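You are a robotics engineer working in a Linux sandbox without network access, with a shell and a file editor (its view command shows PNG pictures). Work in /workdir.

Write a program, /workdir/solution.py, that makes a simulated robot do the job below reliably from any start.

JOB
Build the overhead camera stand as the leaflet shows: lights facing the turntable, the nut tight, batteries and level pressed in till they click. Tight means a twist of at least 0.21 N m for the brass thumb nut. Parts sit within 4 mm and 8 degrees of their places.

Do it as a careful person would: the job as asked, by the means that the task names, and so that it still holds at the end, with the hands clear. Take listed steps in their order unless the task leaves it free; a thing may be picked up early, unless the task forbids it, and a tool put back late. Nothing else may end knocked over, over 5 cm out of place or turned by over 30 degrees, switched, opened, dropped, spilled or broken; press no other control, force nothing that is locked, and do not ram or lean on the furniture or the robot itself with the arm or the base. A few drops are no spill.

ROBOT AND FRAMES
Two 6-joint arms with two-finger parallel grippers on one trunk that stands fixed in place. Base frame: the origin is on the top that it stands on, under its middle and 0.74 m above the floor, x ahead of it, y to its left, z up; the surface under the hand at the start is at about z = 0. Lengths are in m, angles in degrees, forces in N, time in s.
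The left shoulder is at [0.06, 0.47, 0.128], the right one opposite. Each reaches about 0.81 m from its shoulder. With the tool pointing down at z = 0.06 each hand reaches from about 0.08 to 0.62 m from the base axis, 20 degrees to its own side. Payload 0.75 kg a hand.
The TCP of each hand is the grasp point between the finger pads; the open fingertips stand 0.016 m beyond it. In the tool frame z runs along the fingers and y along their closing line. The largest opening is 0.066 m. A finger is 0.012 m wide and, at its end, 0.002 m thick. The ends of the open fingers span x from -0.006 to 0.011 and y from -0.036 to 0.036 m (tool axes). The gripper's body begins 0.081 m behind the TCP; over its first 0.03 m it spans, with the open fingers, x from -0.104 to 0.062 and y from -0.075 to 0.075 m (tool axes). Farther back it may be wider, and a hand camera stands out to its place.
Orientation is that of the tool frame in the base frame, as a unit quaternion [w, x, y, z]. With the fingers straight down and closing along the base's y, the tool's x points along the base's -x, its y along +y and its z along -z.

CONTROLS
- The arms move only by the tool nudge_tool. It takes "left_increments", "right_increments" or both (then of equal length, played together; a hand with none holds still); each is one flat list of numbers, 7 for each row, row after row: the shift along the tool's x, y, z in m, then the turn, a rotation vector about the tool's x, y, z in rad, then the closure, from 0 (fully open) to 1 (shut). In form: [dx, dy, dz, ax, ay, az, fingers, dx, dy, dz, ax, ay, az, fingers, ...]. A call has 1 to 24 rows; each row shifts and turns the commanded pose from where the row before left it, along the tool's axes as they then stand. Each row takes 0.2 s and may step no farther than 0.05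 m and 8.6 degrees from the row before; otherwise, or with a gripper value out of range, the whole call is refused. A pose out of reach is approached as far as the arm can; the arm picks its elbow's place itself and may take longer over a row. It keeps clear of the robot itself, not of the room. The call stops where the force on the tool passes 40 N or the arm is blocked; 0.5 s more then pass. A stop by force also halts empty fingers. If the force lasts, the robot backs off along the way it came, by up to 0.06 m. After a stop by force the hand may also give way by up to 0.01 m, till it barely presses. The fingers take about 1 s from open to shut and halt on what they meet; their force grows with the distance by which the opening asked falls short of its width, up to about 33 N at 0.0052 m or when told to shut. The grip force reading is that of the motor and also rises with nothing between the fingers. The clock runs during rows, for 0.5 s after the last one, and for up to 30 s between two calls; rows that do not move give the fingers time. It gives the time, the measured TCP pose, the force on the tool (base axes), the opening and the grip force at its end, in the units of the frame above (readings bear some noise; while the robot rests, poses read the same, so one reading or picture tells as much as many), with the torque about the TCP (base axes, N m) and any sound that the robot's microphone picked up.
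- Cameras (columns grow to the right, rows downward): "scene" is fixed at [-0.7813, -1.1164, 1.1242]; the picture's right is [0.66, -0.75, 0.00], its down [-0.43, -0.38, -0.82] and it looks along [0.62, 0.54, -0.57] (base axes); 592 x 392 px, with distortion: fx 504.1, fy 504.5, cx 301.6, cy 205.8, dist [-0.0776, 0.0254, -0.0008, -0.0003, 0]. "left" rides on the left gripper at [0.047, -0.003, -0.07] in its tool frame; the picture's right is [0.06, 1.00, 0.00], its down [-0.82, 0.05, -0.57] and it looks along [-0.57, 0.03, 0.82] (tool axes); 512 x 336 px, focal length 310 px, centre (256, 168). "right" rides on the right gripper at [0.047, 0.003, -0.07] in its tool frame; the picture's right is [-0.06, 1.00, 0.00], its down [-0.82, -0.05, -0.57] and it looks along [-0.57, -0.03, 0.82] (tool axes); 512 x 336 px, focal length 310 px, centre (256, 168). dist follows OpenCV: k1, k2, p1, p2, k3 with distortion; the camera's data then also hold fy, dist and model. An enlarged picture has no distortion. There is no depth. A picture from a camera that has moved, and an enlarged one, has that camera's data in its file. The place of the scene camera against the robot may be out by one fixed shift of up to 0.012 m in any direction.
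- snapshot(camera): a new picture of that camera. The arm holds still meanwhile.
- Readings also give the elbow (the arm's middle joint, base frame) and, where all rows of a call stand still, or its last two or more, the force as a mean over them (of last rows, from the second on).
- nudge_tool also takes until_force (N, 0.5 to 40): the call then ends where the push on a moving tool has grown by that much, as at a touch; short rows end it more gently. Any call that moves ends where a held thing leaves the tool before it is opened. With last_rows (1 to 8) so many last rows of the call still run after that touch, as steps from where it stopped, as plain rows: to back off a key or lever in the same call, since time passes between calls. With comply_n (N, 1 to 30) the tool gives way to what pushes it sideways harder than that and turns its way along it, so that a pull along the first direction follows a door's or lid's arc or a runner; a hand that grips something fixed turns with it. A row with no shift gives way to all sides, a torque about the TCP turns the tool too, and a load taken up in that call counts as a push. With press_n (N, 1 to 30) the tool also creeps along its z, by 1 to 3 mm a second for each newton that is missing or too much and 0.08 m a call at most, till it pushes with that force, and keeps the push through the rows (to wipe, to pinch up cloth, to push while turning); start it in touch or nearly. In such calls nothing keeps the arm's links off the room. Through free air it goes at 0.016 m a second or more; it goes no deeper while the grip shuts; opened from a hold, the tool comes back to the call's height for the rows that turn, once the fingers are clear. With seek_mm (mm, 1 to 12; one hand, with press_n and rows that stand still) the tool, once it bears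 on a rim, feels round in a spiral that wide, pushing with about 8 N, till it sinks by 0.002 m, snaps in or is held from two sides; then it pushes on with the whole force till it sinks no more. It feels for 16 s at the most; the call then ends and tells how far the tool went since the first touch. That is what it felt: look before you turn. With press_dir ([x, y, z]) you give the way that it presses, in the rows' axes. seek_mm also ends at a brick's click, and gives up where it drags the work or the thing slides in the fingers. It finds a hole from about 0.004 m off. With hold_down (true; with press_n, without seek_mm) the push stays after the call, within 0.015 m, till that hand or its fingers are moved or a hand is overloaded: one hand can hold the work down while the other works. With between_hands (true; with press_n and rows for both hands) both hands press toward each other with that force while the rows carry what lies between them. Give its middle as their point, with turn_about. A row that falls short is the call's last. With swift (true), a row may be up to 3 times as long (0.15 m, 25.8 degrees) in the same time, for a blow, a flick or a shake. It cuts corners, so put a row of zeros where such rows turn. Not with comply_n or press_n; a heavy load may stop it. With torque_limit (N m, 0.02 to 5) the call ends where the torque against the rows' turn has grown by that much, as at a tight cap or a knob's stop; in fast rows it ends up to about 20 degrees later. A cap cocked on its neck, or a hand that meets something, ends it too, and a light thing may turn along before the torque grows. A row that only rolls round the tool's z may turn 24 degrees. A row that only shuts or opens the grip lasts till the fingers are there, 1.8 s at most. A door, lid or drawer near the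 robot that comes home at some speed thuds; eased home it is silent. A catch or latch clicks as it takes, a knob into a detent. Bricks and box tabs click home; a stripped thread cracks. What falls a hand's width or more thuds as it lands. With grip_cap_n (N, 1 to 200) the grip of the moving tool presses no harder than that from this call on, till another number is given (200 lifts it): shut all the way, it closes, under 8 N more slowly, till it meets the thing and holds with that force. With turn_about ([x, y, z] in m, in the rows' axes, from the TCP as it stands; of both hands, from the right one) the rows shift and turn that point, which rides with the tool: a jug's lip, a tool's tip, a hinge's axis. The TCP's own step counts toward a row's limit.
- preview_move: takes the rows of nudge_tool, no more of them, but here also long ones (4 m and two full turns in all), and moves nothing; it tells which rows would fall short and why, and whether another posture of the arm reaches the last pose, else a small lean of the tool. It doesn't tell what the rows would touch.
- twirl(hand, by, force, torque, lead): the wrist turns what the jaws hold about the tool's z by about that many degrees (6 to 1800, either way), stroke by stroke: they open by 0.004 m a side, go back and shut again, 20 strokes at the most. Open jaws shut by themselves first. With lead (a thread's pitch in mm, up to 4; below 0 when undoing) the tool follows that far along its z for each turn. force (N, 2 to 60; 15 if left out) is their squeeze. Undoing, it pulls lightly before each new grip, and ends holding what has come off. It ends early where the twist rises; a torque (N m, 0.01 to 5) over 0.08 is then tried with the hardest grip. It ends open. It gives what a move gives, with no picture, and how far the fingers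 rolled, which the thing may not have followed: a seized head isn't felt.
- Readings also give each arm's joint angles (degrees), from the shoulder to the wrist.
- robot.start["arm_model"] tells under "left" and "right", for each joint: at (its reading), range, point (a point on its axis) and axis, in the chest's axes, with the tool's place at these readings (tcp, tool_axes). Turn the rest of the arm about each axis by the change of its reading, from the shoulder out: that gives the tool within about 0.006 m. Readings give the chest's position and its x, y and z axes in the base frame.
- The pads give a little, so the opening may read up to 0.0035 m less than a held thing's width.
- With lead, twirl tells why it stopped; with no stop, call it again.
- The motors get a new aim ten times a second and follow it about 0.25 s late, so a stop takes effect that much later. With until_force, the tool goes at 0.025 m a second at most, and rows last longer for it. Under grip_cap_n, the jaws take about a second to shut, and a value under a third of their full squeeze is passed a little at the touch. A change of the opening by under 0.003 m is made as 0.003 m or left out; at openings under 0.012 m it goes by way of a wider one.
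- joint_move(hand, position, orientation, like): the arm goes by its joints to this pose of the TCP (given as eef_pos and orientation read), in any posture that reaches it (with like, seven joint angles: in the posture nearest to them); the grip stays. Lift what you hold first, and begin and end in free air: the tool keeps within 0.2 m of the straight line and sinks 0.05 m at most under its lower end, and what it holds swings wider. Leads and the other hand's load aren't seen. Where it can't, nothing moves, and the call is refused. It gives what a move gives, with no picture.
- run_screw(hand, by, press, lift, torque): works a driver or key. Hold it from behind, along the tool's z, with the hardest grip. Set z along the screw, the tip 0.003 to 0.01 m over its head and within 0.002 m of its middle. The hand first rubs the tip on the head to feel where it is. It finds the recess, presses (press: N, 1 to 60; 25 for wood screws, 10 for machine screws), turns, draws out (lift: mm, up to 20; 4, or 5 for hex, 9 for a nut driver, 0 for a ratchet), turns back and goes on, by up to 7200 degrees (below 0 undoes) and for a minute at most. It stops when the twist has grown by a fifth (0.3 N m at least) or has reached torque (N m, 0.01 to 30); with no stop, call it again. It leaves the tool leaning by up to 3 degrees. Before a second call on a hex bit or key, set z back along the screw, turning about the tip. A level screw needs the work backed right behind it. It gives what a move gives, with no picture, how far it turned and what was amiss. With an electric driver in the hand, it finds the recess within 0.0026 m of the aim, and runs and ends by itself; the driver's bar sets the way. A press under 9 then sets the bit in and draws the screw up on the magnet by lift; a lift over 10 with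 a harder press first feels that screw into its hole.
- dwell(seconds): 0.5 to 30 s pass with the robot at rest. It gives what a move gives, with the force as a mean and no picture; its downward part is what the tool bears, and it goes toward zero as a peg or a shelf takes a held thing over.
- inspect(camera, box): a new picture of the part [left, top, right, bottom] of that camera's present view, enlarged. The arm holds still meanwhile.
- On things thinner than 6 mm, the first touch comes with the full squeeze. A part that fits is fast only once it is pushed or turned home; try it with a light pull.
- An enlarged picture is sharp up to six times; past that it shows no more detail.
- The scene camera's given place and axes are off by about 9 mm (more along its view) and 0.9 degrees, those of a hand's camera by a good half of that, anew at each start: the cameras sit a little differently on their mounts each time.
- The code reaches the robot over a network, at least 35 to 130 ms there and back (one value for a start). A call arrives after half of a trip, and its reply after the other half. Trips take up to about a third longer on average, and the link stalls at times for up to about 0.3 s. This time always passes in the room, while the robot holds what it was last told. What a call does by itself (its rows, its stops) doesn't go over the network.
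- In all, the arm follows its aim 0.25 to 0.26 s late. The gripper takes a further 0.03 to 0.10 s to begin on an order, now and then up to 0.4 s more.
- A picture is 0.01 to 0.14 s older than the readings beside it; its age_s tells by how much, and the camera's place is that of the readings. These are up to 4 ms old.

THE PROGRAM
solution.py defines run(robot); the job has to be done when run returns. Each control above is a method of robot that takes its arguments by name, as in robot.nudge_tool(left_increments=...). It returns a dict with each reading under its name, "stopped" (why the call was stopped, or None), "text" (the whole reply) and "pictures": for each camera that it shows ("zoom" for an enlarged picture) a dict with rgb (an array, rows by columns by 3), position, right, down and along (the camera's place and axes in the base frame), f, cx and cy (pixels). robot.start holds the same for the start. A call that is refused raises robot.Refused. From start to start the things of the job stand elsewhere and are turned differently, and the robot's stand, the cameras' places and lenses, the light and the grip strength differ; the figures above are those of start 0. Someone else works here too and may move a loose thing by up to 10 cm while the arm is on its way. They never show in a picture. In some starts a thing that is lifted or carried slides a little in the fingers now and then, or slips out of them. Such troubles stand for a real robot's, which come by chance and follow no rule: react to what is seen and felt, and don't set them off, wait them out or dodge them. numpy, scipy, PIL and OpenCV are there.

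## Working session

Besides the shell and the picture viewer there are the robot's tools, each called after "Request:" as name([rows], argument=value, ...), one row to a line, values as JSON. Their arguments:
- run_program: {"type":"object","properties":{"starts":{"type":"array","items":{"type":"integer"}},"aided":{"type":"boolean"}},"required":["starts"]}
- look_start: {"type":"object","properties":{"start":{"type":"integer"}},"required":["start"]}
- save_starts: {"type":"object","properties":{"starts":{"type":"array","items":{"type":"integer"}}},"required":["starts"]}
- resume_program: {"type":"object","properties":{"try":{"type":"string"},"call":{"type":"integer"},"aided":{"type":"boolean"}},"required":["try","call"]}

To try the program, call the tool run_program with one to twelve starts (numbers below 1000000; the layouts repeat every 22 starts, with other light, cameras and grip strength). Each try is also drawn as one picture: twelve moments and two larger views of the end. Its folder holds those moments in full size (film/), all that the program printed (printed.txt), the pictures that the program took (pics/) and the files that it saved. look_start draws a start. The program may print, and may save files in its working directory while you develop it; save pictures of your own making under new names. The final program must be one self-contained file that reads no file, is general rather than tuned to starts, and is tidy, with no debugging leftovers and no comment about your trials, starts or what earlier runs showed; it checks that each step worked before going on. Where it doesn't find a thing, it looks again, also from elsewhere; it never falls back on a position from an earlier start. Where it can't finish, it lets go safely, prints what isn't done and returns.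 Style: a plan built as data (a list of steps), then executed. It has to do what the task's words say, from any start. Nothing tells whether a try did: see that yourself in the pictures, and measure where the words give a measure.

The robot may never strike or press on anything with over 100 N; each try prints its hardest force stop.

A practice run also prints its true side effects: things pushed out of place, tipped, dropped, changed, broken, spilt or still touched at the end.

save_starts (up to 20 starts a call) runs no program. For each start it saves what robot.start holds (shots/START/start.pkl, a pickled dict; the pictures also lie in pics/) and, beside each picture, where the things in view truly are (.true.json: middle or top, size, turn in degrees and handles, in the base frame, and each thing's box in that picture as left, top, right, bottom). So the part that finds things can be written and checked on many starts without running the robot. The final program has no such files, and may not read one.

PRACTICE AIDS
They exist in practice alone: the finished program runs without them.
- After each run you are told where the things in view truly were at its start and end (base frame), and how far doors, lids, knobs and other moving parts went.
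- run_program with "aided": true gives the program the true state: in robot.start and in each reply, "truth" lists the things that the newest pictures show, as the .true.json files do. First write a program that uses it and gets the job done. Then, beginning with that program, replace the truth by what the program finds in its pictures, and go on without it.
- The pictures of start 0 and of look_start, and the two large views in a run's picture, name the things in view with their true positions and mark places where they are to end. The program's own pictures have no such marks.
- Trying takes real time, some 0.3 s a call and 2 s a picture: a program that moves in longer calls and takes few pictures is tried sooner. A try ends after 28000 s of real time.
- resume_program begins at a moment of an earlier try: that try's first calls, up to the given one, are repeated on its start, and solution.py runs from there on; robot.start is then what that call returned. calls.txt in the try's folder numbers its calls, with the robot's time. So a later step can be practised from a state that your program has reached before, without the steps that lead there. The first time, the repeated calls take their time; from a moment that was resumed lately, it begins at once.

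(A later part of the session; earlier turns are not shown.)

```bash
cd /workdir; cat src/e_vision.py src/f_arm.py
```

```text
# ---------------------------------------------------------------- pictures and model fitting

DIRECTIONS = 12


def told_camera(data):
    """A camera's pose as the robot gives it."""
    pose = shift(*np.array(data["position"]) * 1000)
    pose[:3, :3] = Rotation.from_matrix(np.c_[data["right"], data["down"], data["along"]]).as_matrix()
    return pose


class Picture:
    """An undistorted picture, taken by an arm from the frame eye; bodies are the robot's links as they stood."""

    def __init__(self, data, arm, eye, bodies=()):
        self.rgb, self.arm, self.eye, self.bodies = np.asarray(data["rgb"]), arm, eye, bodies
        self.f, self.centre = data["f"], np.array([data["cx"], data["cy"]]) - 0.5
        self.size = np.array(self.rgb.shape[1::-1])

    @cached_property
    def smooth(self):
        return cv2.GaussianBlur(16 * np.sqrt(self.rgb.astype(np.float32) + 12), (0, 0), 0.7)

    def project(self, points):
        return self.centre + self.f * points[..., :2] / np.maximum(points[..., 2:], 1)

    def rays(self, pixels):
        return np.concatenate([(pixels - self.centre) / self.f, np.ones(pixels.shape[:-1] + (1,))], -1)

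    def shows(self, pixels, margin=0):
        return np.all((pixels >= margin) & (pixels <= self.size - 1 - margin), -1)

    def colours(self, pixels):
        """The smoothed colours at pixels of shape (rows, columns, 2)."""
        return cv2.remap(self.smooth, pixels.astype(np.float32), None, cv2.INTER_CUBIC, borderMode=cv2.BORDER_REPLICATE)

    @cached_property
    def distances(self):
        """For each direction of an edge's normal, every pixel's distance from the nearest such edge."""
        soft = cv2.GaussianBlur(self.smooth, (0, 0), 0.9)
        dx, dy = cv2.Scharr(soft, -1, 1, 0), cv2.Scharr(soft, -1, 0, 1)
        xx, xy, yy = (dx * dx).mean(2), (dx * dy).mean(2), (dy * dy).mean(2)
        angle, steep = 0.5 * np.arctan2(2 * xy, xx - yy), np.sqrt(xx + yy)
        noise = max(np.percentile(steep, 35), 5)
        thin = cv2.Canny((steep * np.cos(angle)).astype(np.int16), (steep * np.sin(angle)).astype(np.int16),
                         2.5 * noise, 4.5 * noise, L2gradient=True) > 0
        off = [np.abs((angle * DIRECTIONS / np.pi - k + DIRECTIONS / 2) % DIRECTIONS - DIRECTIONS / 2)
               for k in range(DIRECTIONS)]
        return np.array([cv2.distanceTransform((~(thin & (o < 1.3))).astype(np.uint8), cv2.DIST_L2, 3) for o in off],
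                        np.float16)


def spread(doubt, pivot=np.eye(4)):
    """The covariance of a pose that is unsure by three shifts and three turns in the frame pivot."""
    root = adjoint(pivot) * np.maximum(doubt, 1e-3)
    return root @ root.T


class Frame:
    """A pose on a parent frame. With a doubt (a covariance in its own axes), pictures may correct it."""

    def __init__(self, pose, doubt=None, parent=None):
        self.anchor(pose, doubt, parent)

    def anchor(self, pose, doubt=None, parent=None):
        self.pose = self.expected = pose
        self.doubt = self.cov = doubt
        self.parent = parent

    def outer(self):
        return self.parent.world() if self.parent else np.eye(4)

    def world(self):
        return self.outer() @ self.pose

    def lineage(self):
        return [self] + (self.parent.lineage() if self.parent else [])


Trace = namedtuple("Trace", "point pixel normal length weight line outline index")


class Sighting:
    """A shape at a frame, as one picture shows it. One that isn't fitted only hides others."""

    def __init__(self, picture, shape, frame, fitted=True):
        self.picture, self.shape, self.frame, self.fitted = picture, shape, frame, fitted
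        self.trace, self.support, self.seen = None, 0.0, 0.0

    def pose(self):
        return inverse(self.picture.eye.world()) @ self.frame.world()

    def sense(self, frame):
        """1 where the shape moves with frame, -1 where the camera does, 0 where both or neither do."""
        return (frame in self.frame.lineage()) - (frame in self.picture.eye.lineage())

    def find_trace(self, others=()):
        """Works out which of the shape's edge points show in the picture."""
        pose, picture = self.pose(), self.picture
        eye = inverse(pose)[:3, 3]
        edges, shown, outline, faces = self.shape.facing(eye)
        ahead = carry(pose, shown)
        index = np.flatnonzero(faces & (ahead[:, 2] > 15) & picture.shows(picture.project(ahead), 3))
        starts = edges.point[index] + 0.12 * (edges.face_a + edges.face_b)[index]
        hidden = self.shape.blocks(starts, eye - starts)
        for other in others:
            if other is not self and other.picture is picture:
                back = inverse(other.pose())
                starts_there = carry(back @ pose, starts + 0.3 * unit(eye - starts))
                hidden |= other.shape.blocks(starts_there, back[:3, 3] - starts_there)
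        index = index[~hidden]
        pixel = picture.project(ahead[index])
        run = 10 * (picture.project(carry(pose, shown[index] + 0.1 * edges.along[index])) - pixel)
        normal = unit(run)[:, ::-1] * [1, -1]
        weight = length = np.linalg.norm(run, axis=1) * edges.length[index]
        line, outline = edges.line[index], outline[index]
        if len(index) > 1:
            a, b = cKDTree(pixel).query_pairs(np.clip(np.median(weight), 3.0, 8.0), output_type="ndarray").T
            crowded = ((line[a] != line[b]) & (np.abs(np.sum(normal[a] * normal[b], 1)) > 0.95)
                       & (np.abs(np.sum((pixel[a] - pixel[b]) * normal[a], 1)) < 2.6)
                       & (np.linalg.norm(shown[index[a]] - shown[index[b]], axis=1) > 1.2 * self.shape.spacing))
            close = np.zeros(len(index), bool)
            close[a[crowded]] = close[b[crowded]] = True
            weight = weight * np.where(close, np.where(outline, 0.5, 0.2), 1)
        weight = weight * np.where(outline, 1, 0.4)
        self.trace = Trace(shown[index], pixel, normal, length, weight, line, outline, index)
        return self.trace

    def match(self, radius):
        """For each traced point, how far along its normal the picture's edge lies, and how clear that edge is."""
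        trace = self.trace
        pixel = self.picture.project(carry(self.pose(), trace.point))
        reach = int(radius * 2) + 4
        across = np.arange(-reach, reach + 1) / 2
        centres = pixel[:, None] + across[:, None] * trace.normal[:, None]
        side = (trace.normal[:, ::-1] * [1, -1] * np.clip(trace.length, 0.5, 6)[:, None] / 3)[:, None]
        profile = sum(self.picture.colours(centres + k * side) for k in (-1, 0, 1)) / 3
        slope = profile[:, 2:] - profile[:, :-2]
        total, count = slope.copy(), np.ones(len(slope))
        for k in range(1, int(np.clip(5 / np.median(trace.length), 1, 4)) + 1):
            joined = (trace.line[k:] == trace.line[:-k]) & (trace.index[k:] - trace.index[:-k] == k)
            total[k:] += slope[:-k] * joined[:, None, None]
            total[:-k] += slope[k:] * joined[:, None, None]
            count[k:] += joined
            count[:-k] += joined
        steep = np.sqrt(np.mean(total ** 2, 2)) / count[:, None]
        before, here, after = steep[:, :-2], steep[:, 1:-1], steep[:, 2:]
        offset = across[2:-2] + 0.25 * (before - after) / np.minimum(before - 2 * here + after, -1e-6)
        clear = np.where((here >= before) & (here > after), here ** 2 / (here ** 2 + 1.2 ** 2), 0)
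        best = np.argmax(clear * np.sqrt(here) * np.exp(-2 * (across[2:-2] / radius) ** 2), 1)
        rows = np.arange(len(best))
        return np.clip(offset[rows, best], -radius - 1, radius + 1), clear[rows, best]

    def slopes(self, frame):
        """How each traced point moves along its normal with a frame's six coordinates."""
        ahead, normal = carry(self.pose(), self.trace.point), self.trace.normal
        push = np.c_[normal, -np.sum(normal * ahead[:, :2], 1) / ahead[:, 2]] * self.picture.f / ahead[:, 2:]
        camera = inverse(frame.world()) @ self.picture.eye.world()
        push = push @ camera[:3, :3].T
        return self.sense(frame) * np.c_[push, np.cross(carry(camera, ahead), push) * DEG]

    def weights(self, offset, clear, tolerance):
        """Inverse variances of the matches; the points of one edge count for little more than one."""
        trace = self.trace
        weight = trace.weight * clear * np.where(trace.outline, 1, 1.5 / tolerance) / (1 + (offset / tolerance) ** 2) ** 2
        length = np.bincount(trace.line, trace.length)[trace.line]
        spread = np.hypot(0.25, 0.08 * self.picture.f / carry(self.pose(), trace.point)[:, 2])
        return weight / (20 + length / 2) / spread ** 2

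    def likeness(self, frame, poses, blur):
        """For poses of a frame, the length of traced edge that lies on like edges of the picture."""
        trace, picture = self.trace, self.picture
        moves = frame.outer() @ poses @ inverse(frame.world())
        poses = inverse(picture.eye.world()) @ (moves if self.sense(frame) > 0 else inverse(moves)) @ self.frame.world()
        some = slice(None, None, max(1, len(trace.point) // 160))
        pixel = picture.project(carry(poses, trace.point[some]))
        way = np.round(np.arctan2(trace.normal[some, 1], trace.normal[some, 0]) * DIRECTIONS / np.pi).astype(int)
        column, row = np.clip(np.round(pixel), 0, picture.size - 1).astype(int).transpose(2, 0, 1)
        near = 1 / (1 + (picture.distances[way % DIRECTIONS, row, column].astype(float) / blur) ** 2)
        return np.where(picture.shows(pixel), near, 0.2) @ trace.weight[some] * some.step


def search(frame, sightings, tries=400):
    """Moves one frame, within its doubt, to where the pictures' edges agree best with the shapes."""
    rng = np.random.default_rng(0)
    mine = [s for s in sightings if s.fitted and s.sense(frame) and len(s.find_trace(sightings).point) > 3]
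    if not mine:
        return
    root = np.linalg.cholesky(frame.doubt)
    sway = max(np.sqrt(np.average(np.sum((s.slopes(frame) @ root) ** 2, 1), weights=s.trace.weight)) for s in mine)
    length = sum(s.trace.weight.sum() for s in mine)
    home = np.linalg.solve(root, step_of(inverse(frame.expected) @ frame.pose))
    guesses, width = np.vstack([home, 1.3 * rng.standard_normal((3 * tries, 6))]), 0.6
    while True:
        blur, poses = max(1.2, 0.5 * width * sway), frame.expected @ motion(guesses @ root.T)
        score = sum(s.likeness(frame, poses, blur) for s in mine) - 0.003 * length * np.sum(guesses ** 2, 1)
        order = np.argsort(-score)
        if width * sway < 1.0:
            frame.pose = poses[order[0]]
            return
        elite, width = guesses[order[:tries // 14]], 0.6 * width
        parents = elite[rng.integers(len(elite), size=(3, tries))]
        mixed = parents[0] + rng.uniform(0, 0.7, (tries, 1)) * (parents[1] - parents[2])
        guesses = np.vstack([elite, mixed + 0.6 * width * rng.standard_normal((tries, 6))])


def doubted_frames(sightings):
    return list(dict.fromkeys(frame for s in sightings if s.fitted
                              for frame in s.frame.lineage() + s.picture.eye.lineage() if frame.doubt is not None))


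def refine(sightings, radii=(5, 4, 3, 2.5, 2, 2)):
    """Adjusts all doubted frames together so that the shapes' edges lie on the pictures' edges."""
    fitted, frames = [s for s in sightings if s.fitted], doubted_frames(sightings)
    place = {frame: slice(6 * i, 6 * i + 6) for i, frame in enumerate(frames)}
    for round_, radius in enumerate(radii):
        normal, pull = np.zeros((6 * len(place),) * 2), np.zeros(6 * len(place))
        for frame, at in place.items():
            normal[at, at] = np.linalg.inv(frame.doubt)
            pull[at] = normal[at, at] @ step_of(inverse(frame.pose) @ frame.expected)
        for s in fitted:
            if round_ in (0, len(radii) // 2):
                s.find_trace(sightings)
            s.seen, s.support = s.trace.weight.sum(), 0.0
            if len(s.trace.point) < 4:
                continue
            offset, clear = s.match(radius)
            s.support = np.average(clear / (1 + (offset / 1.2) ** 4), weights=s.trace.weight)
            weight, slope = s.weights(offset, clear, 0.6 * radius), np.zeros((len(offset), len(pull)))
            for frame in filter(s.sense, place):
                slope[:, place[frame]] = s.slopes(frame)
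            normal += slope.T @ (slope * weight[:, None])
            pull += slope.T @ (weight * offset)
        cov = np.linalg.inv(normal)
        for frame, at in place.items():
            frame.pose, frame.cov = frame.pose @ motion((cov @ pull)[at]), cov[at, at]


def fit(sightings, orders):
    """Searches frames in each of the orders, refines each outcome and keeps the one that the pictures bear out best."""
    frames, outcomes = doubted_frames(sightings), []
    start = [frame.pose for frame in frames]
    for order in orders:
        for frame, pose in zip(frames, start):
            frame.pose = pose
        for frame, some in order:
            search(frame, some)
        refine(sightings, (5, 4, 3, 2.5, 2, 2) if order else (10, 8, 6, 5, 4, 3, 2.5, 2))
        steps = [step_of(inverse(frame.expected) @ frame.pose) for frame in frames]
        surprise = sum(step @ np.linalg.solve(frame.doubt, step) for frame, step in zip(frames, steps))
        score = sum((s.support - 0.3) * s.seen for s in sightings) - 3 * surprise
        outcomes.append((score, [frame.pose for frame in frames]))
    for frame, pose in zip(frames, max(outcomes, key=lambda outcome: outcome[0])[1]):
        frame.pose = pose
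    refine(sightings, (2, 2))


def support_of(frame, sightings):
    """The share of a frame's traced edge that the pictures bear out, and that edge's length in pixels."""
    mine = [s for s in sightings if s.frame is frame and s.fitted]
    seen = sum(s.seen for s in mine)
    return sum(s.support * s.seen for s in mine) / max(seen, 1), seen
# ---------------------------------------------------------------- one arm with its hand and camera

HAND_DOUBT = spread((2, 2, 2, 0.4, 0.4, 0.4))
PARKED = np.array([6.0, -30, 100, 0, 80, 0])
FRICTION = np.array([0.13, 0.5, 0.55, 0.2, 0.15, 0.5])
TOUCH, HARDEST_PUSH = 22.0, 33.0
STIFFNESS = np.array([2500, 4700, 4200, 1200, 1500, 500])  # N mm for each degree


class Trouble(Exception):
    """Something went wrong that another try may mend."""


class Failure(Exception):
    """The job can't be finished."""


class Arm:
    """Knows where its hand truly is: the motors' angles plus fixed offsets, corrected locally by pictures.

    The joints trail their orders. So each order leads the goal by the friction, in degrees, and by a learnt bias.
    """

    def __init__(self, robot, hand):
        self.robot, self.hand, self.peer, self.held = robot, hand, None, None
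        self.kinematics = Kinematics(robot.start, hand)
        self.aim = pose_from_reading(robot.start, hand)
        self.mount = inverse(self.aim) @ told_camera(robot.start["pictures"][hand])
        self.whole, self.table_tone = Picture(robot.start["pictures"][hand], self, None), np.zeros(3)
        self.offsets, self.bias, self.play, self.strain = np.zeros((4, 6))
        self.motors = self.goal = self.kinematics.solve(self.aim)
        self.frame, self.friction, self.closure, self.clicks = Frame(self.aim), FRICTION, 0.0, 0
        self.held_gap, self.adrift = 0.0, True
        self.note(robot.start)

    def note(self, reply):
        drift = self.drift()
        self.motors = self.kinematics.solve(pose_from_reading(reply, self.hand))
        self.gap = reply[self.hand + "_finger_gap"] * 1000
        self.force, self.torque = np.array(reply[self.hand + "_wrist_force"]), np.array(reply[self.hand + "_torque"])
        self.frame.anchor(drift @ self.kinematics.forward(self.joints()), HAND_DOUBT)

    def moved(self, reply):
        """Takes in the reply to a move. Earlier pictures keep the frame that the hand had then."""
        self.frame = copy(self.frame)
        if self.held:
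            self.held.parent = self.frame
        self.clicks += any(sound in reply["text"].partition("heard:")[2] for sound in ("snap", "click"))
        self.note(reply)
        self.peer.note(reply)

    def joints(self):
        return self.motors + self.offsets

    def drift(self):
        return self.frame.pose @ inverse(self.kinematics.forward(self.joints()))

    def joints_for(self, pose):
        return self.kinematics.solve(inverse(self.drift()) @ pose)

    def goal_pose(self):
        return self.drift() @ self.kinematics.forward(self.goal)

    def leeway(self, joints):
        return np.minimum(self.kinematics.leeway(joints), self.kinematics.leeway(joints - self.offsets))

    def bodies(self):
        """(shape, frame) for each link."""
        chain = self.kinematics.chain(self.joints())
        return [(FINGERS[side], Frame(shift(y=side * self.gap / 2), parent=self.frame)) for side in FINGERS] + [
            (HAND, self.frame), (LOWER_ARM, Frame(chain[2])), (TOP_ARM, Frame(chain[1]))]

    def order(self, joints):
        self.play, self.goal = np.clip(self.play + (joints - self.goal) / 0.2, -1, 1), joints
        return joints - self.offsets + self.bias + self.play * self.friction + self.strain

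    def reset_aim(self, joints):
        """Goes a short way in free air by an absolute order, so that the commanded pose is known."""
        order = self.order(joints)
        pose = self.kinematics.forward(order)
        self.moved(self.robot.joint_move(hand=self.hand, position=(pose[:3, 3] / 1000).tolist(),
                                         orientation=np.roll(Rotation.from_matrix(pose[:3, :3]).as_quat(), 1).tolist(),
                                         like=np.insert(order, 2, 0).tolist()))
        self.aim, self.adrift = pose, False

    def send(self, poses, **options):
        """Commands these poses, one to a row. Tells why it was stopped, if it was."""
        for first in range(0, len(poses), 24):
            aims = np.concatenate([[self.aim], poses[first:first + 24]])
            steps = step_of(inverse(aims[:-1]) @ aims[1:]) * np.repeat([0.001, DEG], 3)
            rows = np.c_[steps.round(7), np.full(len(steps), self.closure)]
            reply = self.robot.nudge_tool(**{self.hand + "_increments": rows.ravel().tolist()}, **options)
            self.aim = aims[-1]
            self.moved(reply)
            stopped = reply["stopped"] or ("out of reach" if "out of reach" in reply["text"] else None)
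            if stopped:
                self.aim, self.goal, self.adrift = pose_from_reading(reply, self.hand), self.joints(), True
                return stopped
            if any(arm.held and arm.gap < arm.held_gap / 2 for arm in (self, self.peer)):
                return "the held thing slipped"
        return None

    def follow(self, path, stride=45.0, **options):
        """Moves through joint angles, in rows that the robot takes."""
        orders, poses = [self.kinematics.solve(self.aim), *map(self.order, path)], []
        for here, there in zip(orders, orders[1:]):
            rows = 1
            while True:
                stretch = self.kinematics.forward(np.linspace(here, there, rows + 1))
                distance, angle = gap_between(stretch[:-1], stretch[1:])
                if distance.max() < stride and angle.max() < 8.3 and np.abs(there - here).max() < 12 * rows:
                    break
                rows += 1
            poses += list(stretch[1:])
        return self.send(poses, **options)

    def move(self, path, stride=45.0, **options):
        stopped = self.follow(path, stride, **options)
        if stopped:
            raise Trouble(f"the {self.hand} arm was stopped ({stopped})")

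    def learn(self, gain):
        """Corrects the bias by what the last move through free air missed."""
        self.bias = np.clip(self.bias + gain * np.clip(self.goal - self.joints(), -2.5, 2.5), -6, 6)

    def line(self, start, end, stride):
        """Joint angles along a straight line, with both its ends."""
        step = step_of(inverse(start) @ end)
        rows = int(max(np.linalg.norm(step[:3]) / stride, np.linalg.norm(step[3:]) / 4)) + 1
        path = self.joints_for(start @ motion(np.linspace(0, 1, rows + 1)[:, None] * step))
        if self.leeway(path).min() < min(-3, self.leeway(self.goal) - 1) or np.abs(path - self.goal).max() > 90:
            raise Trouble(f"the {self.hand} arm can't reach there")
        return path

    def glide(self, pose, stride=8.0):
        path = self.line(self.goal_pose(), pose, stride)
        self.move([0.8 * path[0] + 0.2 * path[1], *path[1:]])

    def run_in(self, start, end, slack=0.7):
        """Runs along a line. Each joint first takes up its slack, which makes the run much the same each time.

        Tells by how much more each joint trailed than its friction accounts for.
        """
        path = self.line(start, end, 5.0)
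        back = np.where(path[0] < path[-1], -slack, slack)
        self.move([path[0] + back])
        play, miss = self.play, self.goal - self.joints()
        self.move([path[0] + back / 2, *path], until_force=TOUCH)
        return (self.play - play) / 4 * (self.goal - self.joints() - miss)

    def settle(self, start, end, tip, tolerance, tries=4):
        """Repeats a run through free air until the hand's point tip ends where it should, sideways above all."""
        way = unit((end - start)[:3, 3])
        for gain in (0.9, 0.7, 0.5, 0.5, 0.5, 0.5)[:tries]:
            friction = np.clip(self.friction + 0.5 * self.run_in(start, end), 0.6 * FRICTION, 2.4 * FRICTION)
            self.friction, self.bias = friction, self.bias - self.play * (friction - self.friction)
            miss = carry(self.frame.pose, tip) - carry(end, tip)
            close = np.linalg.norm(miss - 0.6 * (miss @ way) * way) < tolerance
            self.learn(0.5 if close else gain)
            if close:
                return

    def lean_on(self, tip, force):
        """From now on, orders lead the goal by as much as makes the hand's point tip push with that force."""
        chain = self.kinematics.chain(self.goal)
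        levers = [np.cross(frame[:3, axis], carry(chain[-1], tip) - frame[:3, 3])
                  for frame, axis in zip(chain, (2, 1, 1, 2, 1, 2))]
        self.strain = self.kinematics.sense * (np.array(levers) @ force) / STIFFNESS

    def press(self, tip):
        """Pushes the hand's point tip straight down, harder and harder, till something clicks. Tells whether it did."""
        start, clicks, aside = self.frame.pose, self.clicks, np.zeros(3)
        for force in range(10, 64, 4):
            clicked = self.clicks > clicks
            self.lean_on(tip, aside - force * UP)
            stopped = self.follow([self.joints_for(start)] * 3)
            gone = carry(self.frame.pose, tip) - carry(start, tip)
            aside[:2] = np.clip(aside[:2] - 0.5 * gone[:2], -6, 6)
            if clicked or stopped or self.force[2] > HARDEST_PUSH or np.linalg.norm(gone[:2]) > 12:
                break
        self.strain = np.zeros(6)
        self.follow([self.joints_for(shift(z=gone[2] + 1.5) @ start)] * 2)
        return self.clicks > clicks

    def relax(self):
        """Orders the joints to where they are, so that the hand doesn't spring aside when it lets go."""
        self.goal, self.play, self.strain = self.joints(), np.zeros(6), np.zeros(6)
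        self.move([self.goal])

    def set_jaws(self, gap):
        self.closure = float(np.clip(1 - gap / WIDEST, 0, 1))
        self.send([self.aim])
```

```bash
cd /workdir; cat src/g_cell.py src/h_find.py
```

```text
# ---------------------------------------------------------------- the work place: what stands where, ways and views

MARGIN, OWN_MARGIN = 22.0, 30.0
STAND_OFF, LIFT, FAR = 50.0, 45.0, 2000.0
JOINT_WEIGHTS = np.array([1, 1, 1, 0.7, 0.7, 0.5])
LOOSE = (2.5, 2.5, 0.3, 0.3, 0.3, 2.0)
SEATED = (0.7, 0.7, 0.6, 2.5, 2.5, 2.0)
IN_HAND = (2.5, 0.4, 2.5, 1.0, 4.0, 1.0)


class Thing(Frame):
    """Something on the table, in a hand or on another thing; built tells that it is in its final place.

    As long as it is known which end was up, that end stays up.
    """

    def __init__(self, kind, pose, doubt=None, parent=None):
        super().__init__(pose, doubt, parent)
        self.kind, self.shape, self.name, self.built = kind, kind.shape, kind.name, False
        self.twins = kind.twins[lean(kind.twins) < 90]

    def middle(self):
        return carry(self.world(), self.shape.middle)

    def turn_over(self, twin):
        """Describes the same thing by one of its twin poses."""
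        back = adjoint(inverse(twin))
        self.anchor(self.pose @ twin, back @ self.doubt @ back.T, self.parent)

    def lie_at(self, pose, doubt=LOOSE):
        """Puts it on the table, doubted along the table's axes."""
        self.anchor(pose, spread(doubt, inverse(pose) @ shift(*carry(pose, self.shape.middle))))


class Cell:
    def __init__(self, robot):
        self.robot = robot
        self.arms = [Arm(robot, "left"), Arm(robot, "right")]
        self.arms[0].peer, self.arms[1].peer = self.arms[::-1]
        self.things, self.base, self.shunned, self.lost = [], None, [], {}
        self.feet = {arm: (FOOT, shift(*arm.kinematics.shoulder[:2])) for arm in self.arms}
        self.set_table(-2000, 2000, -2000, 2000)

    def set_table(self, *edges):
        """Gives the table's edges, back, front, right and left. Beyond the last three there may be walls."""
        self.table = x0, x1, y0, y1 = edges
        front, right, left = x1 + 30, min(y0 - 35, -590), max(y1 + 35, 590)
        blocks = [(x0, x1, y0, y1, -100, 0), (front, front + 100, right, left, -100, 1200),
                  (-600, front, right - 100, right, -100, 1200), (-600, front, left, left + 100, -100, 1200)]
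        shapes = [Shape(taper((*sides, low), (*sides, high)), spacing=500) for *sides, low, high in blocks]
        self.fixtures = [(shape, np.eye(4)) for shape in shapes + [MAST]]

    def family(self, thing):
        """A thing and all that it carries."""
        return [thing] + [each for each in self.things if thing in each.lineage()[1:]]

    def lose(self, thing):
        """Notes that a thing has to be searched for; so have the parts on it, if it may have fallen over."""
        places = {each: each.middle() for each in (self.family(thing) if thing.kind.tumbles else [thing])}
        self.lost.update(places)
        for each in places:
            each.built = each is self.base
            each.lie_at(shift(z=-FAR))

    def free_arms(self):
        return [arm for arm in self.arms if not arm.held]

    def lift_for(self, thing):
        """How far a thing has to be raised to come clear of what it sits in."""
        lifts, family = np.arange(LIFT, 100, 15), self.family(thing)
        others = [(each.shape, each.world()) for each in self.things if each not in family]
        room = room_between([(thing.kind.cloud, shift(z=lifts) @ thing.world())], others, np.full(len(lifts), 6.0))
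        return lifts[np.argmax(room)]

    def holder(self, thing):
        return next((arm for arm in self.arms if arm.held is thing), None)

    def obstacles(self, arm, without=(), alone=False):
        """(shape, pose) for all that an arm has to keep clear of; alone leaves out the other arm."""
        other = arm.peer
        found = self.fixtures + [self.feet[other]]
        found += [(thing.shape, thing.world()) for thing in self.things if thing is not arm.held and thing not in without]
        return found + ([] if alone else [(shape, frame.world()) for shape, frame in other.bodies()])

    def room(self, arm, joints, gap, obstacles, load=None, enough=MARGIN):
        """The clearance in each of the postures; load is a held thing."""
        chain = arm.kinematics.chain(joints)
        hand = [(cloud, chain[-1]) for cloud in HAND_CLOUDS]
        hand += [(cloud, chain[-1] @ shift(y=side * gap / 2)) for side in FINGERS for cloud in FINGER_CLOUDS[side]]
        hand += [(load.kind.cloud, chain[-1] @ load.pose)] if load else []
        links = [(cloud, chain[2]) for cloud in LOWER_ARM_CLOUDS] + [(cloud, chain[1]) for cloud in TOP_ARM_CLOUDS]
        room = room_between(hand + links, obstacles, np.full(len(joints), float(enough)))
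        room = room_between(hand[:len(HAND_CLOUDS)], [self.feet[arm]], room + OWN_MARGIN) - OWN_MARGIN
        return room_between(hand, [self.feet[arm], (TOP_ARM, chain[1])], room)

    def way(self, arm, goal):
        """The corners of a free way through joint space, or None."""
        start, obstacles, rng = arm.joints(), self.obstacles(arm), np.random.default_rng(0)
        ends = np.array([start, goal])
        poses = arm.kinematics.forward(ends)
        nodes = [ends, np.c_[ends[:, :1], np.tile(PARKED[1:5], (2, 1)), ends[:, 5:]]]
        nodes += [arm.kinematics.solve(shift(z=up) @ poses @ shift(z=-back))
                  for up, back in ((30, 0), (0, 40), (70, 0), (40, 60), (130, 0), (100, 100), (200, 40))]
        nodes = np.concatenate(nodes)
        mixed = np.einsum("nk,nkj->nj", rng.dirichlet([1, 1, 1], 90), nodes[rng.integers(len(nodes), size=(90, 3))])
        nodes = np.concatenate([nodes, mixed + rng.normal(0, 12, mixed.shape) - [0, 8, 0, 0, 0, 0]])
        room = self.room(arm, nodes, arm.gap, obstacles, arm.held)
        nodes = nodes[(np.arange(len(nodes)) < 2) | (arm.leeway(nodes) > 0) & (room > min(room[:2].min(), 12))]
        length = np.linalg.norm((nodes[:, None] - nodes) * JOINT_WEIGHTS, axis=-1) + 8
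        free = set()
        for _ in range(150):
            total, before = dijkstra(length, indices=0, return_predecessors=True)
            if not np.isfinite(total[1]):
                return None
            route = [1]
            while route[0]:
                route.insert(0, before[route[0]])
            for a, b in zip(route, route[1:]):
                if (a, b) not in free:
                    line = np.linspace(nodes[a], nodes[b], int(length[a, b] / 2))
                    from_ends = np.linalg.norm((line[:, None] - ends) * JOINT_WEIGHTS, axis=-1)
                    need = np.minimum(room[:2] + 1.2 * from_ends, MARGIN).min(1) - 2
                    if np.any(self.room(arm, line, arm.gap, obstacles, arm.held) < need):
                        length[a, b] = length[b, a] = np.inf
                        break
                    free.add((a, b))
            else:
                return nodes[route[1:]]
        return None

    def travel(self, arm, goal):
        """Takes an arm to a posture, first sending the other one home if it is in the way."""
        other = arm.peer
        links = [(shape, frame.world()) for shape, frame in other.bodies()]
        crowded = self.room(arm, goal[None], WIDEST, links, arm.held, 60)[0] < 60
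        way = None if crowded and not other.held else self.way(arm, goal)
        if way is None and not other.held and np.abs(other.joints() - PARKED).max() > 5:
            self.travel_alone(other, PARKED)
        self.travel_alone(arm, goal, way)

    def travel_alone(self, arm, goal, way=None):
        way = self.way(arm, goal) if way is None else way
        if way is None:
            raise Trouble(f"no free way for the {arm.hand} arm")
        arm.frame.pose = arm.kinematics.forward(arm.joints())
        arm.move(way)
        arm.learn(0.4)

    def shoot(self, arm, target=None, field=None):
        """A picture from a hand; with a target, enlarged to show about field across."""
        eye = Frame(arm.mount, parent=arm.frame)
        bodies = arm.bodies()[:2] + arm.peer.bodies()
        whole, size = arm.whole, arm.whole.size
        if target is not None:
            ahead = carry(inverse(eye.world()), target)
            half = size / 2 * np.clip(field * whole.f / max(ahead[2], 1) / size[0], 1 / 6, 1)
            if half[0] < 0.4 * size[0]:
                middle = np.clip(whole.project(ahead), half, size - half)
                window = np.round(np.r_[middle - half, middle + half]).astype(int).tolist()
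                return Picture(self.robot.inspect(camera=arm.hand, box=window)["pictures"]["zoom"], arm, eye, bodies)
        return Picture(self.robot.snapshot(camera=arm.hand)["pictures"][arm.hand], arm, eye, bodies)

    def sightings(self, pictures, wanted):
        """All that the pictures may show; the wanted things, and fingers that hold one of them, are fitted."""
        hands = [thing.parent for thing in wanted if self.holder(thing)]
        found = [Sighting(picture, shape, frame, frame.parent in hands)
                 for picture in pictures for shape, frame in picture.bodies]
        found += [Sighting(picture, shape, Frame(pose), False)
                  for picture in pictures for shape, pose in self.fixtures[1:]]
        return found + [Sighting(picture, thing.shape, thing, thing in wanted)
                        for picture in pictures for thing in self.things]

    def see(self, pictures, wanted, unsure=()):
        """Fits things and hands to pictures; held and unsure things are searched for within their doubt."""
        sightings = self.sightings(pictures, wanted)
        held = [thing for thing in wanted if self.holder(thing)]
        steady = [thing for thing in wanted if thing not in held]
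        eyes = [(picture.eye.parent, [s for s in sightings if s.picture is picture]) for picture in pictures]
        by_steady = [(picture.eye.parent, self.sightings([picture], steady)) for picture in pictures]
        in_hand = [(thing, some) for hand, some in eyes for thing in held if thing.parent is hand]
        things = [(thing, sightings) for thing in dict.fromkeys([*unsure, *held])]
        fit(sightings, [[], in_hand + eyes + things, by_steady + things if held else things + eyes])
        return sightings

    def near(self, point, distance):
        return [thing for thing in self.things
                if thing.shape.box_distance(carry(inverse(thing.world()), point)) < distance]

    def viewpoints(self, arm, points, before=(), heights=(25, 40, 55), distances=(190, 260, 350)):
        """(worth, arm, posture) for the best views of the points, from elsewhere than the pictures before."""
        target = points.mean(0)
        around, height, distance = grid(np.arange(0, 360, 15), heights, distances).T
        eyes = shift(*target) @ turn("z", around) @ turn("y", -90 - height) @ shift(z=-distance)
        aslant = np.ones(len(eyes))
        for picture in before:
            aslant *= np.linalg.norm(np.cross(eyes[:, :3, 2], unit(target - picture.eye.world()[:3, 3])), axis=1)
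        cameras = eyes[:, None] @ turn("z", np.arange(0, 360, 30)) @ turn("x", -14)
        joints = arm.kinematics.solve(cameras @ inverse(arm.mount))
        effort = np.linalg.norm((joints - arm.joints()) * JOINT_WEIGHTS, axis=-1)
        effort[arm.leeway(joints) < 6] = np.inf
        eye, roll = np.repeat(np.arange(len(eyes)), 3), np.argsort(effort, 1)[:, :3].ravel()
        eye, roll = (index[np.isfinite(effort[eye, roll])] for index in (eye, roll))
        obstacles = self.obstacles(arm)
        roomy = self.room(arm, joints[eye, roll], WIDEST, obstacles, enough=35) > 34
        eye, roll = eye[roomy], roll[roomy]
        if not len(eye):
            return []
        rays = eyes[eye, None, :3, 3] - points
        starts = points + 2.5 * unit(rays)
        hidden = np.zeros(len(eye) * len(points), bool)
        for shape, pose in obstacles[1:]:
            back = inverse(pose)
            hidden |= shape.blocks(carry(back, starts.reshape(-1, 3)), rays.reshape(-1, 3) @ back[:3, :3].T)
        shown = 1 - hidden.reshape(len(eye), -1).mean(1)
        worth = shown / max(shown.max(), 0.01) * aslant[eye] - effort[eye, roll] / 900 - distance[eye] / 2500
        return [(worth[k], arm, joints[eye[k], roll[k]]) for k in np.argsort(-worth)[[0, 1, 3, 6, 10, 20][:len(eye) // 4]]]

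    def observe(self, arms, points, before=(), field=200, **limits):
        """A picture of the points from a fresh viewpoint, or None if the arms can get to none."""
        choices = [choice for arm in arms for choice in self.viewpoints(arm, points, before, **limits)]
        for _, arm, joints in sorted(choices, key=lambda choice: -choice[0]):
            if arm.gap < WIDEST - 3:
                arm.set_jaws(WIDEST)
            way = self.way(arm, joints)
            if way is not None:
                self.travel_alone(arm, joints, way)
                return self.shoot(arm, points.mean(0), field)
        return None
# ---------------------------------------------------------------- finding things by their colours and outlines

FACES_DOWN = np.array([np.eye(4), *turn("x", [90, 180, 270]), *turn("y", [90, 270])])


def likelihood(tones, paints):
    return sum(np.exp(-0.5 * np.sum(((tones - mean) / width) ** 2, -1)) / (15.7 * np.prod(width)) for mean, width in paints)


class Evidence:
    """What the colours of a picture, at half its size, say for a thing and against the scene as far as it is known."""

    def __init__(self, cell, picture, without=()):
        self.picture, self.eye = picture, picture.eye.world()
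        small = np.log(cv2.resize(picture.rgb.astype(np.float32), None, fx=0.5, fy=0.5, interpolation=cv2.INTER_AREA) + 10)
        self.tones = (small @ [[1 / 3, 1, -0.5], [1 / 3, 0, 1], [1 / 3, -1, -0.5]] - picture.arm.table_tone).astype(np.float32)
        self.depth, self.known = np.full((2, *small.shape[:2]), [[[FAR]], [[1e9]]], np.float32)
        self.add(*cell.fixtures[0], [BEIGE])
        for shape, pose in cell.fixtures[1:] + list(cell.feet.values()):
            self.add(shape, pose)
        for shape, frame in picture.bodies:
            self.add(shape, frame.world())
        for thing in cell.things:
            if thing not in without:
                self.explain(thing)

    def add(self, shape, pose, paints=None):
        """Puts a shape into the known scene. Without paints, it may show any colour."""
        camera, (rows, columns) = inverse(pose) @ self.eye, self.depth.shape
        corners = carry(inverse(camera), shape.corners)
        if corners[:, 2].max() < 0:
            return
        ends = self.picture.project(corners) / 2 if corners[:, 2].min() > 1 else np.array([[0, 0], [columns, rows]])
        (left, top), (right, bottom) = np.clip([ends.min(0), ends.max(0) + 1], 0, [columns, rows]).astype(int)
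        pixels = grid(range(top, bottom), range(left, right))
        rays = FAR * self.picture.rays(2 * pixels[:, ::-1] + 0.5) @ camera[:3, :3].T
        depth = FAR * shape.meets(np.broadcast_to(camera[:3, 3], rays.shape), rays)
        nearer = depth < self.depth[top:bottom, left:right].ravel()
        at = tuple(pixels[nearer].astype(int).T)
        self.depth[at], self.known[at] = depth[nearer], likelihood(self.tones[at], paints) if paints else 1e9

    def explain(self, thing):
        self.add(thing.shape, thing.world(), None if thing.kind is LEAFLET else thing.kind.paints)

    def odds(self, paints):
        """For each pixel, from 1 where only the paints account for it to -1 where only the known scene does."""
        own = likelihood(self.tones, paints)
        return np.where(self.known < 1e9, (own - self.known) / (own + self.known + 0.3), 0).astype(np.float32)

    def lookup(self, ahead):
        """For points in the camera's frame: their pixels, and whether they are in sight."""
        pixels = self.picture.project(ahead)
        column, row = np.moveaxis((np.clip(pixels, 0, self.picture.size - 2) / 2 + 0.25).astype(int), -1, 0)
        return (row, column), self.picture.shows(pixels) & (ahead[..., 2] > 10) & (ahead[..., 2] < self.depth[row, column] + 6)

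    def at(self, points):
        return self.lookup(carry(inverse(self.eye), points))


def table_points(cell, pitch, height):
    """A grid of points that high over the table and the things on it."""
    x0, x1, y0, y1 = cell.table
    points = np.stack(np.meshgrid(np.arange(x0, x1, pitch), np.arange(y0, y1, pitch), 300.0, indexing="ij"), -1)[:, :, 0]
    starts, fall = points.reshape(-1, 3), np.ones(points.size // 3)
    for thing in cell.things:
        back = inverse(thing.world())
        fall = np.minimum(fall, thing.shape.meets(carry(back, starts), np.broadcast_to(-300 * back[:3, 2], starts.shape)))
    return points + (height - 300 * fall.reshape(*points.shape[:2], 1)) * UP


def spots(cell, kind, evidence, height):
    """The places on the table where a kind's colours show most, unaccounted for."""
    points, heat, count = table_points(cell, 5, height), 0, 1
    for each in evidence:
        pixels, shown = each.at(points)
        heat, count = heat + shown * np.maximum(each.odds(kind.paints)[pixels], -0.1), count + shown
    heat = cv2.GaussianBlur(heat / np.sqrt(count), (0, 0), np.median(kind.shape.high - kind.shape.low) / 15)
    while heat.max() > 0.08:
        spot = points[np.unravel_index(np.argmax(heat), heat.shape)]
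        yield spot
        heat[np.linalg.norm(points - spot, axis=-1) < kind.shape.reach + 20] = 0


class Silhouette:
    """Rates poses of a thing and all that it carries by the evidence that they cover."""

    def __init__(self, family, evidence):
        self.layers = []
        for each in evidence:
            for thing in family:
                local, (points, areas) = inverse(family[0].world()) @ thing.world(), thing.shape.patches
                odds = cv2.GaussianBlur(each.odds(thing.kind.paints), (0, 0), 1)
                self.layers.append((each, odds, carry(local, points), areas @ local[:3, :3].T))

    def rate(self, poses):
        """For each pose, the area in its favour less the area against it, and all the area in sight."""
        score = total = 0
        for each, odds, points, areas in self.layers:
            seen_from = inverse(each.eye) @ poses
            pixels, shown = each.lookup(carry(seen_from, points))
            facing = shown * np.maximum(unit(inverse(seen_from)[:, :3, 3] - points.mean(0)) @ areas.T, 0)
            score, total = score + np.sum(facing * odds[pixels], 1), total + facing.sum(1)
        return score, total

    def climb(self, poses, middle, doubt, brood=36):
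        """Improves each pose by ever smaller random steps about its middle, and drops the hopeless ones."""
        def stepped(poses, steps):
            centres = shift(*carry(poses, middle).T)
            return centres @ motion(steps) @ inverse(centres) @ poses

        rng = np.random.default_rng(0)
        for round_ in range(15):
            steps = 0.8 ** round_ * np.array(doubt) * rng.standard_normal((len(poses), brood, 6))
            scores = self.rate(stepped(np.repeat(poses, brood, 0), steps.reshape(-1, 6)))[0].reshape(-1, brood)
            poses = stepped(poses, np.take_along_axis(steps, np.argsort(-scores, 1)[:, :4, None], 1).mean(1))
            poses = poses[scores.max(1) >= scores.max() - (1 - round_ / 18) * abs(scores.max())]
        return poses[np.argsort(-self.rate(poses)[0])]


def angle_between(poses, other):
    return gap_between(poses, other)[1]


def lean_between(poses, other):
    return np.arccos(np.clip(poses[:, 2, :3] @ other[2, :3], -1, 1)) / DEG


def distinct(kind, poses, angle):
    """Leaves out the poses that are, by the given measure of angle, much the same as an earlier one."""
    kept = []
    for pose in poses:
        if all(angle(pose @ kind.twins, other).min() > 20 for other in kept):
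            kept.append(pose)
    return kept


def come_to_rest(cell, kind, pose):
    """A measured pose and its doubt, corrected by knowing that a thing lies flat where it very nearly does."""
    up = pose[2, :3]
    if len(kind.twins) >= 12 and abs(up[2]) < 0.9:
        pose = pose @ turn("z", -np.arctan2(up[0], up[1]) / DEG)
    upmost = max(np.vstack([pose.T[:3, :3], -pose.T[:3, :3]]), key=lambda axis: axis[2])
    middle = shift(*carry(pose, kind.shape.middle))
    level = middle @ motion(np.r_[0, 0, 0, np.cross(upmost, UP) / DEG]) @ inverse(middle) @ pose
    lowest = carry(level, kind.shape.edges.point)[:, 2].min()
    for floor in (0, cell.base.pose[2, 3] + PLATE_TOP):
        if upmost[2] > np.cos(4 * DEG) and abs(lowest - floor) < 4:
            return shift(z=floor - lowest) @ level, LOOSE
    return pose, (2.5, 2.5, 1.5, 2, 2, 2)


def locate(cell, thing, evidence, spot, rests, tumbled=False):
    """Fits a thing near a spot, from each of the rests; a tumbled one may lie anyhow. Tells whether it is there."""
    family, shape = cell.family(thing), thing.shape
    around = spot + 0.7 * shape.reach * turn("z", np.arange(0, 360, 30))[:, :3, 0]
    evidence = sorted(evidence, key=lambda each: -each.at(around)[1].sum() - 6 * each.at(spot)[1])[:4]
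    poses = shift(*spot[:2]) @ np.array([turn("z", yaw) @ rest for rest in rests for yaw in range(0, 360, 90 if tumbled else 45)])
    wide = 0.4 * shape.reach + 4
    silhouette = Silhouette(family, evidence)
    if tumbled and spot[2] > 18:
        poses = np.concatenate([poses, shift(z=spot[2] - 12) @ poses])
    poses = silhouette.climb(poses, shape.middle, (wide, wide, wide / 2, 15, 15, 25) if tumbled else (wide, wide, 0, 0, 0, 16))
    score, total = silhouette.rate(poses)
    if score[0] < 0.25 * total[0] + 40:
        return False
    wanted = family + [each for each in cell.near(spot, 100 + shape.reach) if each not in family]
    sightings = cell.sightings([each.picture for each in evidence], wanted)
    frames, outcomes = doubted_frames(sightings), []
    before = [frame.pose for frame in frames]
    for pose in distinct(thing.kind, poses[score > 0.8 * score[0]], angle_between)[:6]:
        for frame, was in zip(frames, before):
            frame.pose = was
        size = 1.5 + shape.reach / 40
        thing.lie_at(pose, (size, size, 2, 5, 5, 5) if tumbled else (size, size, 0.3, 0.3, 0.3, 4))
        search(thing, sightings, 250)
        refine(sightings, (4, 3, 2.5, 2))
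        support, seen = np.transpose([support_of(each, sightings) for each in family])
        outcomes.append(((support - 0.55) @ seen, [frame.pose for frame in frames], thing.pose))
    merit, poses, pose = max(outcomes, key=lambda outcome: outcome[0])
    for frame, now in zip(frames, poses if merit > 0 else before):
        frame.pose = now
    thing.lie_at(*(come_to_rest(cell, thing.kind, pose) if tumbled else (pose, LOOSE)))
    if tumbled or lean(pose) > 45:
        thing.twins = thing.kind.twins
    return merit > 0


def locate_upright(cell, thing, evidence, rest):
    """Looks through the evidence for a thing that stands on the table so turned. Tells whether it was found."""
    return any(locate(cell, thing, evidence, spot, [thing.kind.resting(rest)])
               for spot in islice(spots(cell, thing.kind, evidence, min(thing.shape.middle[2], 15)), 4))


def least_seen(cell, evidence, centre, width):
    """A cluster of places, about width from centre or less, that the pictures have shown least."""
    points = table_points(cell, 25, 12)
    hope = 1 / (1 + (np.linalg.norm((points - centre)[..., :2], axis=-1) / width) ** 4)
    for each in evidence:
        hope *= np.where(each.at(points)[1], 0.1, 1)
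    middle = points[np.unravel_index(np.argmax(cv2.GaussianBlur(hope, (0, 0), 3)), hope.shape)]
    hope *= np.linalg.norm(points - middle, axis=-1) < 150
    return points.reshape(-1, 3)[np.argsort(-hope.ravel())[:30]]


def find(cell, thing, centre, width, evidence=()):
    """Searches the table for a thing, outward from centre, and measures from close by how it lies."""
    kind, family, evidence, tried = thing.kind, cell.family(thing), list(evidence), []
    tumbled, size = kind.tumbles, kind.shape.reach
    rests = distinct(kind, [kind.resting(rest) for rest in FACES_DOWN], lean_between) if tumbled else [np.eye(4)]
    for _ in range(20):
        thing.lie_at(shift(z=-FAR))
        fresh = (spot for spot in islice(spots(cell, kind, evidence, 12), 6)
                 if all(np.linalg.norm(spot - other) > size + 10 for other in tried))
        spot, pictures = next(fresh, None) if len(evidence) > 1 else None, []
        if spot is None:
            points = least_seen(cell, evidence, centre, width)
            pictures += filter(None, [cell.observe(cell.free_arms(), points, (), 700, heights=(50, 75), distances=(330, 430))])
            centre = centre if pictures else (centre + cell.base.middle()) / 2
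        else:
            tried.append(spot)
            points = spot + grid((-12, 12), (-12, 12), (4, 16))
            for _ in range(3):
                pictures += filter(None, [cell.observe(cell.free_arms(), points, pictures, 3.5 * size + 110,
                                                       heights=(35, 50, 65), distances=(200 + size, 290 + size))])
        close = [Evidence(cell, picture, family) for picture in pictures]
        if spot is not None and close and locate(cell, thing, close, spot, rests, tumbled):
            return
        evidence += close
    raise Failure(f"the {thing.name} is nowhere to be seen")
```

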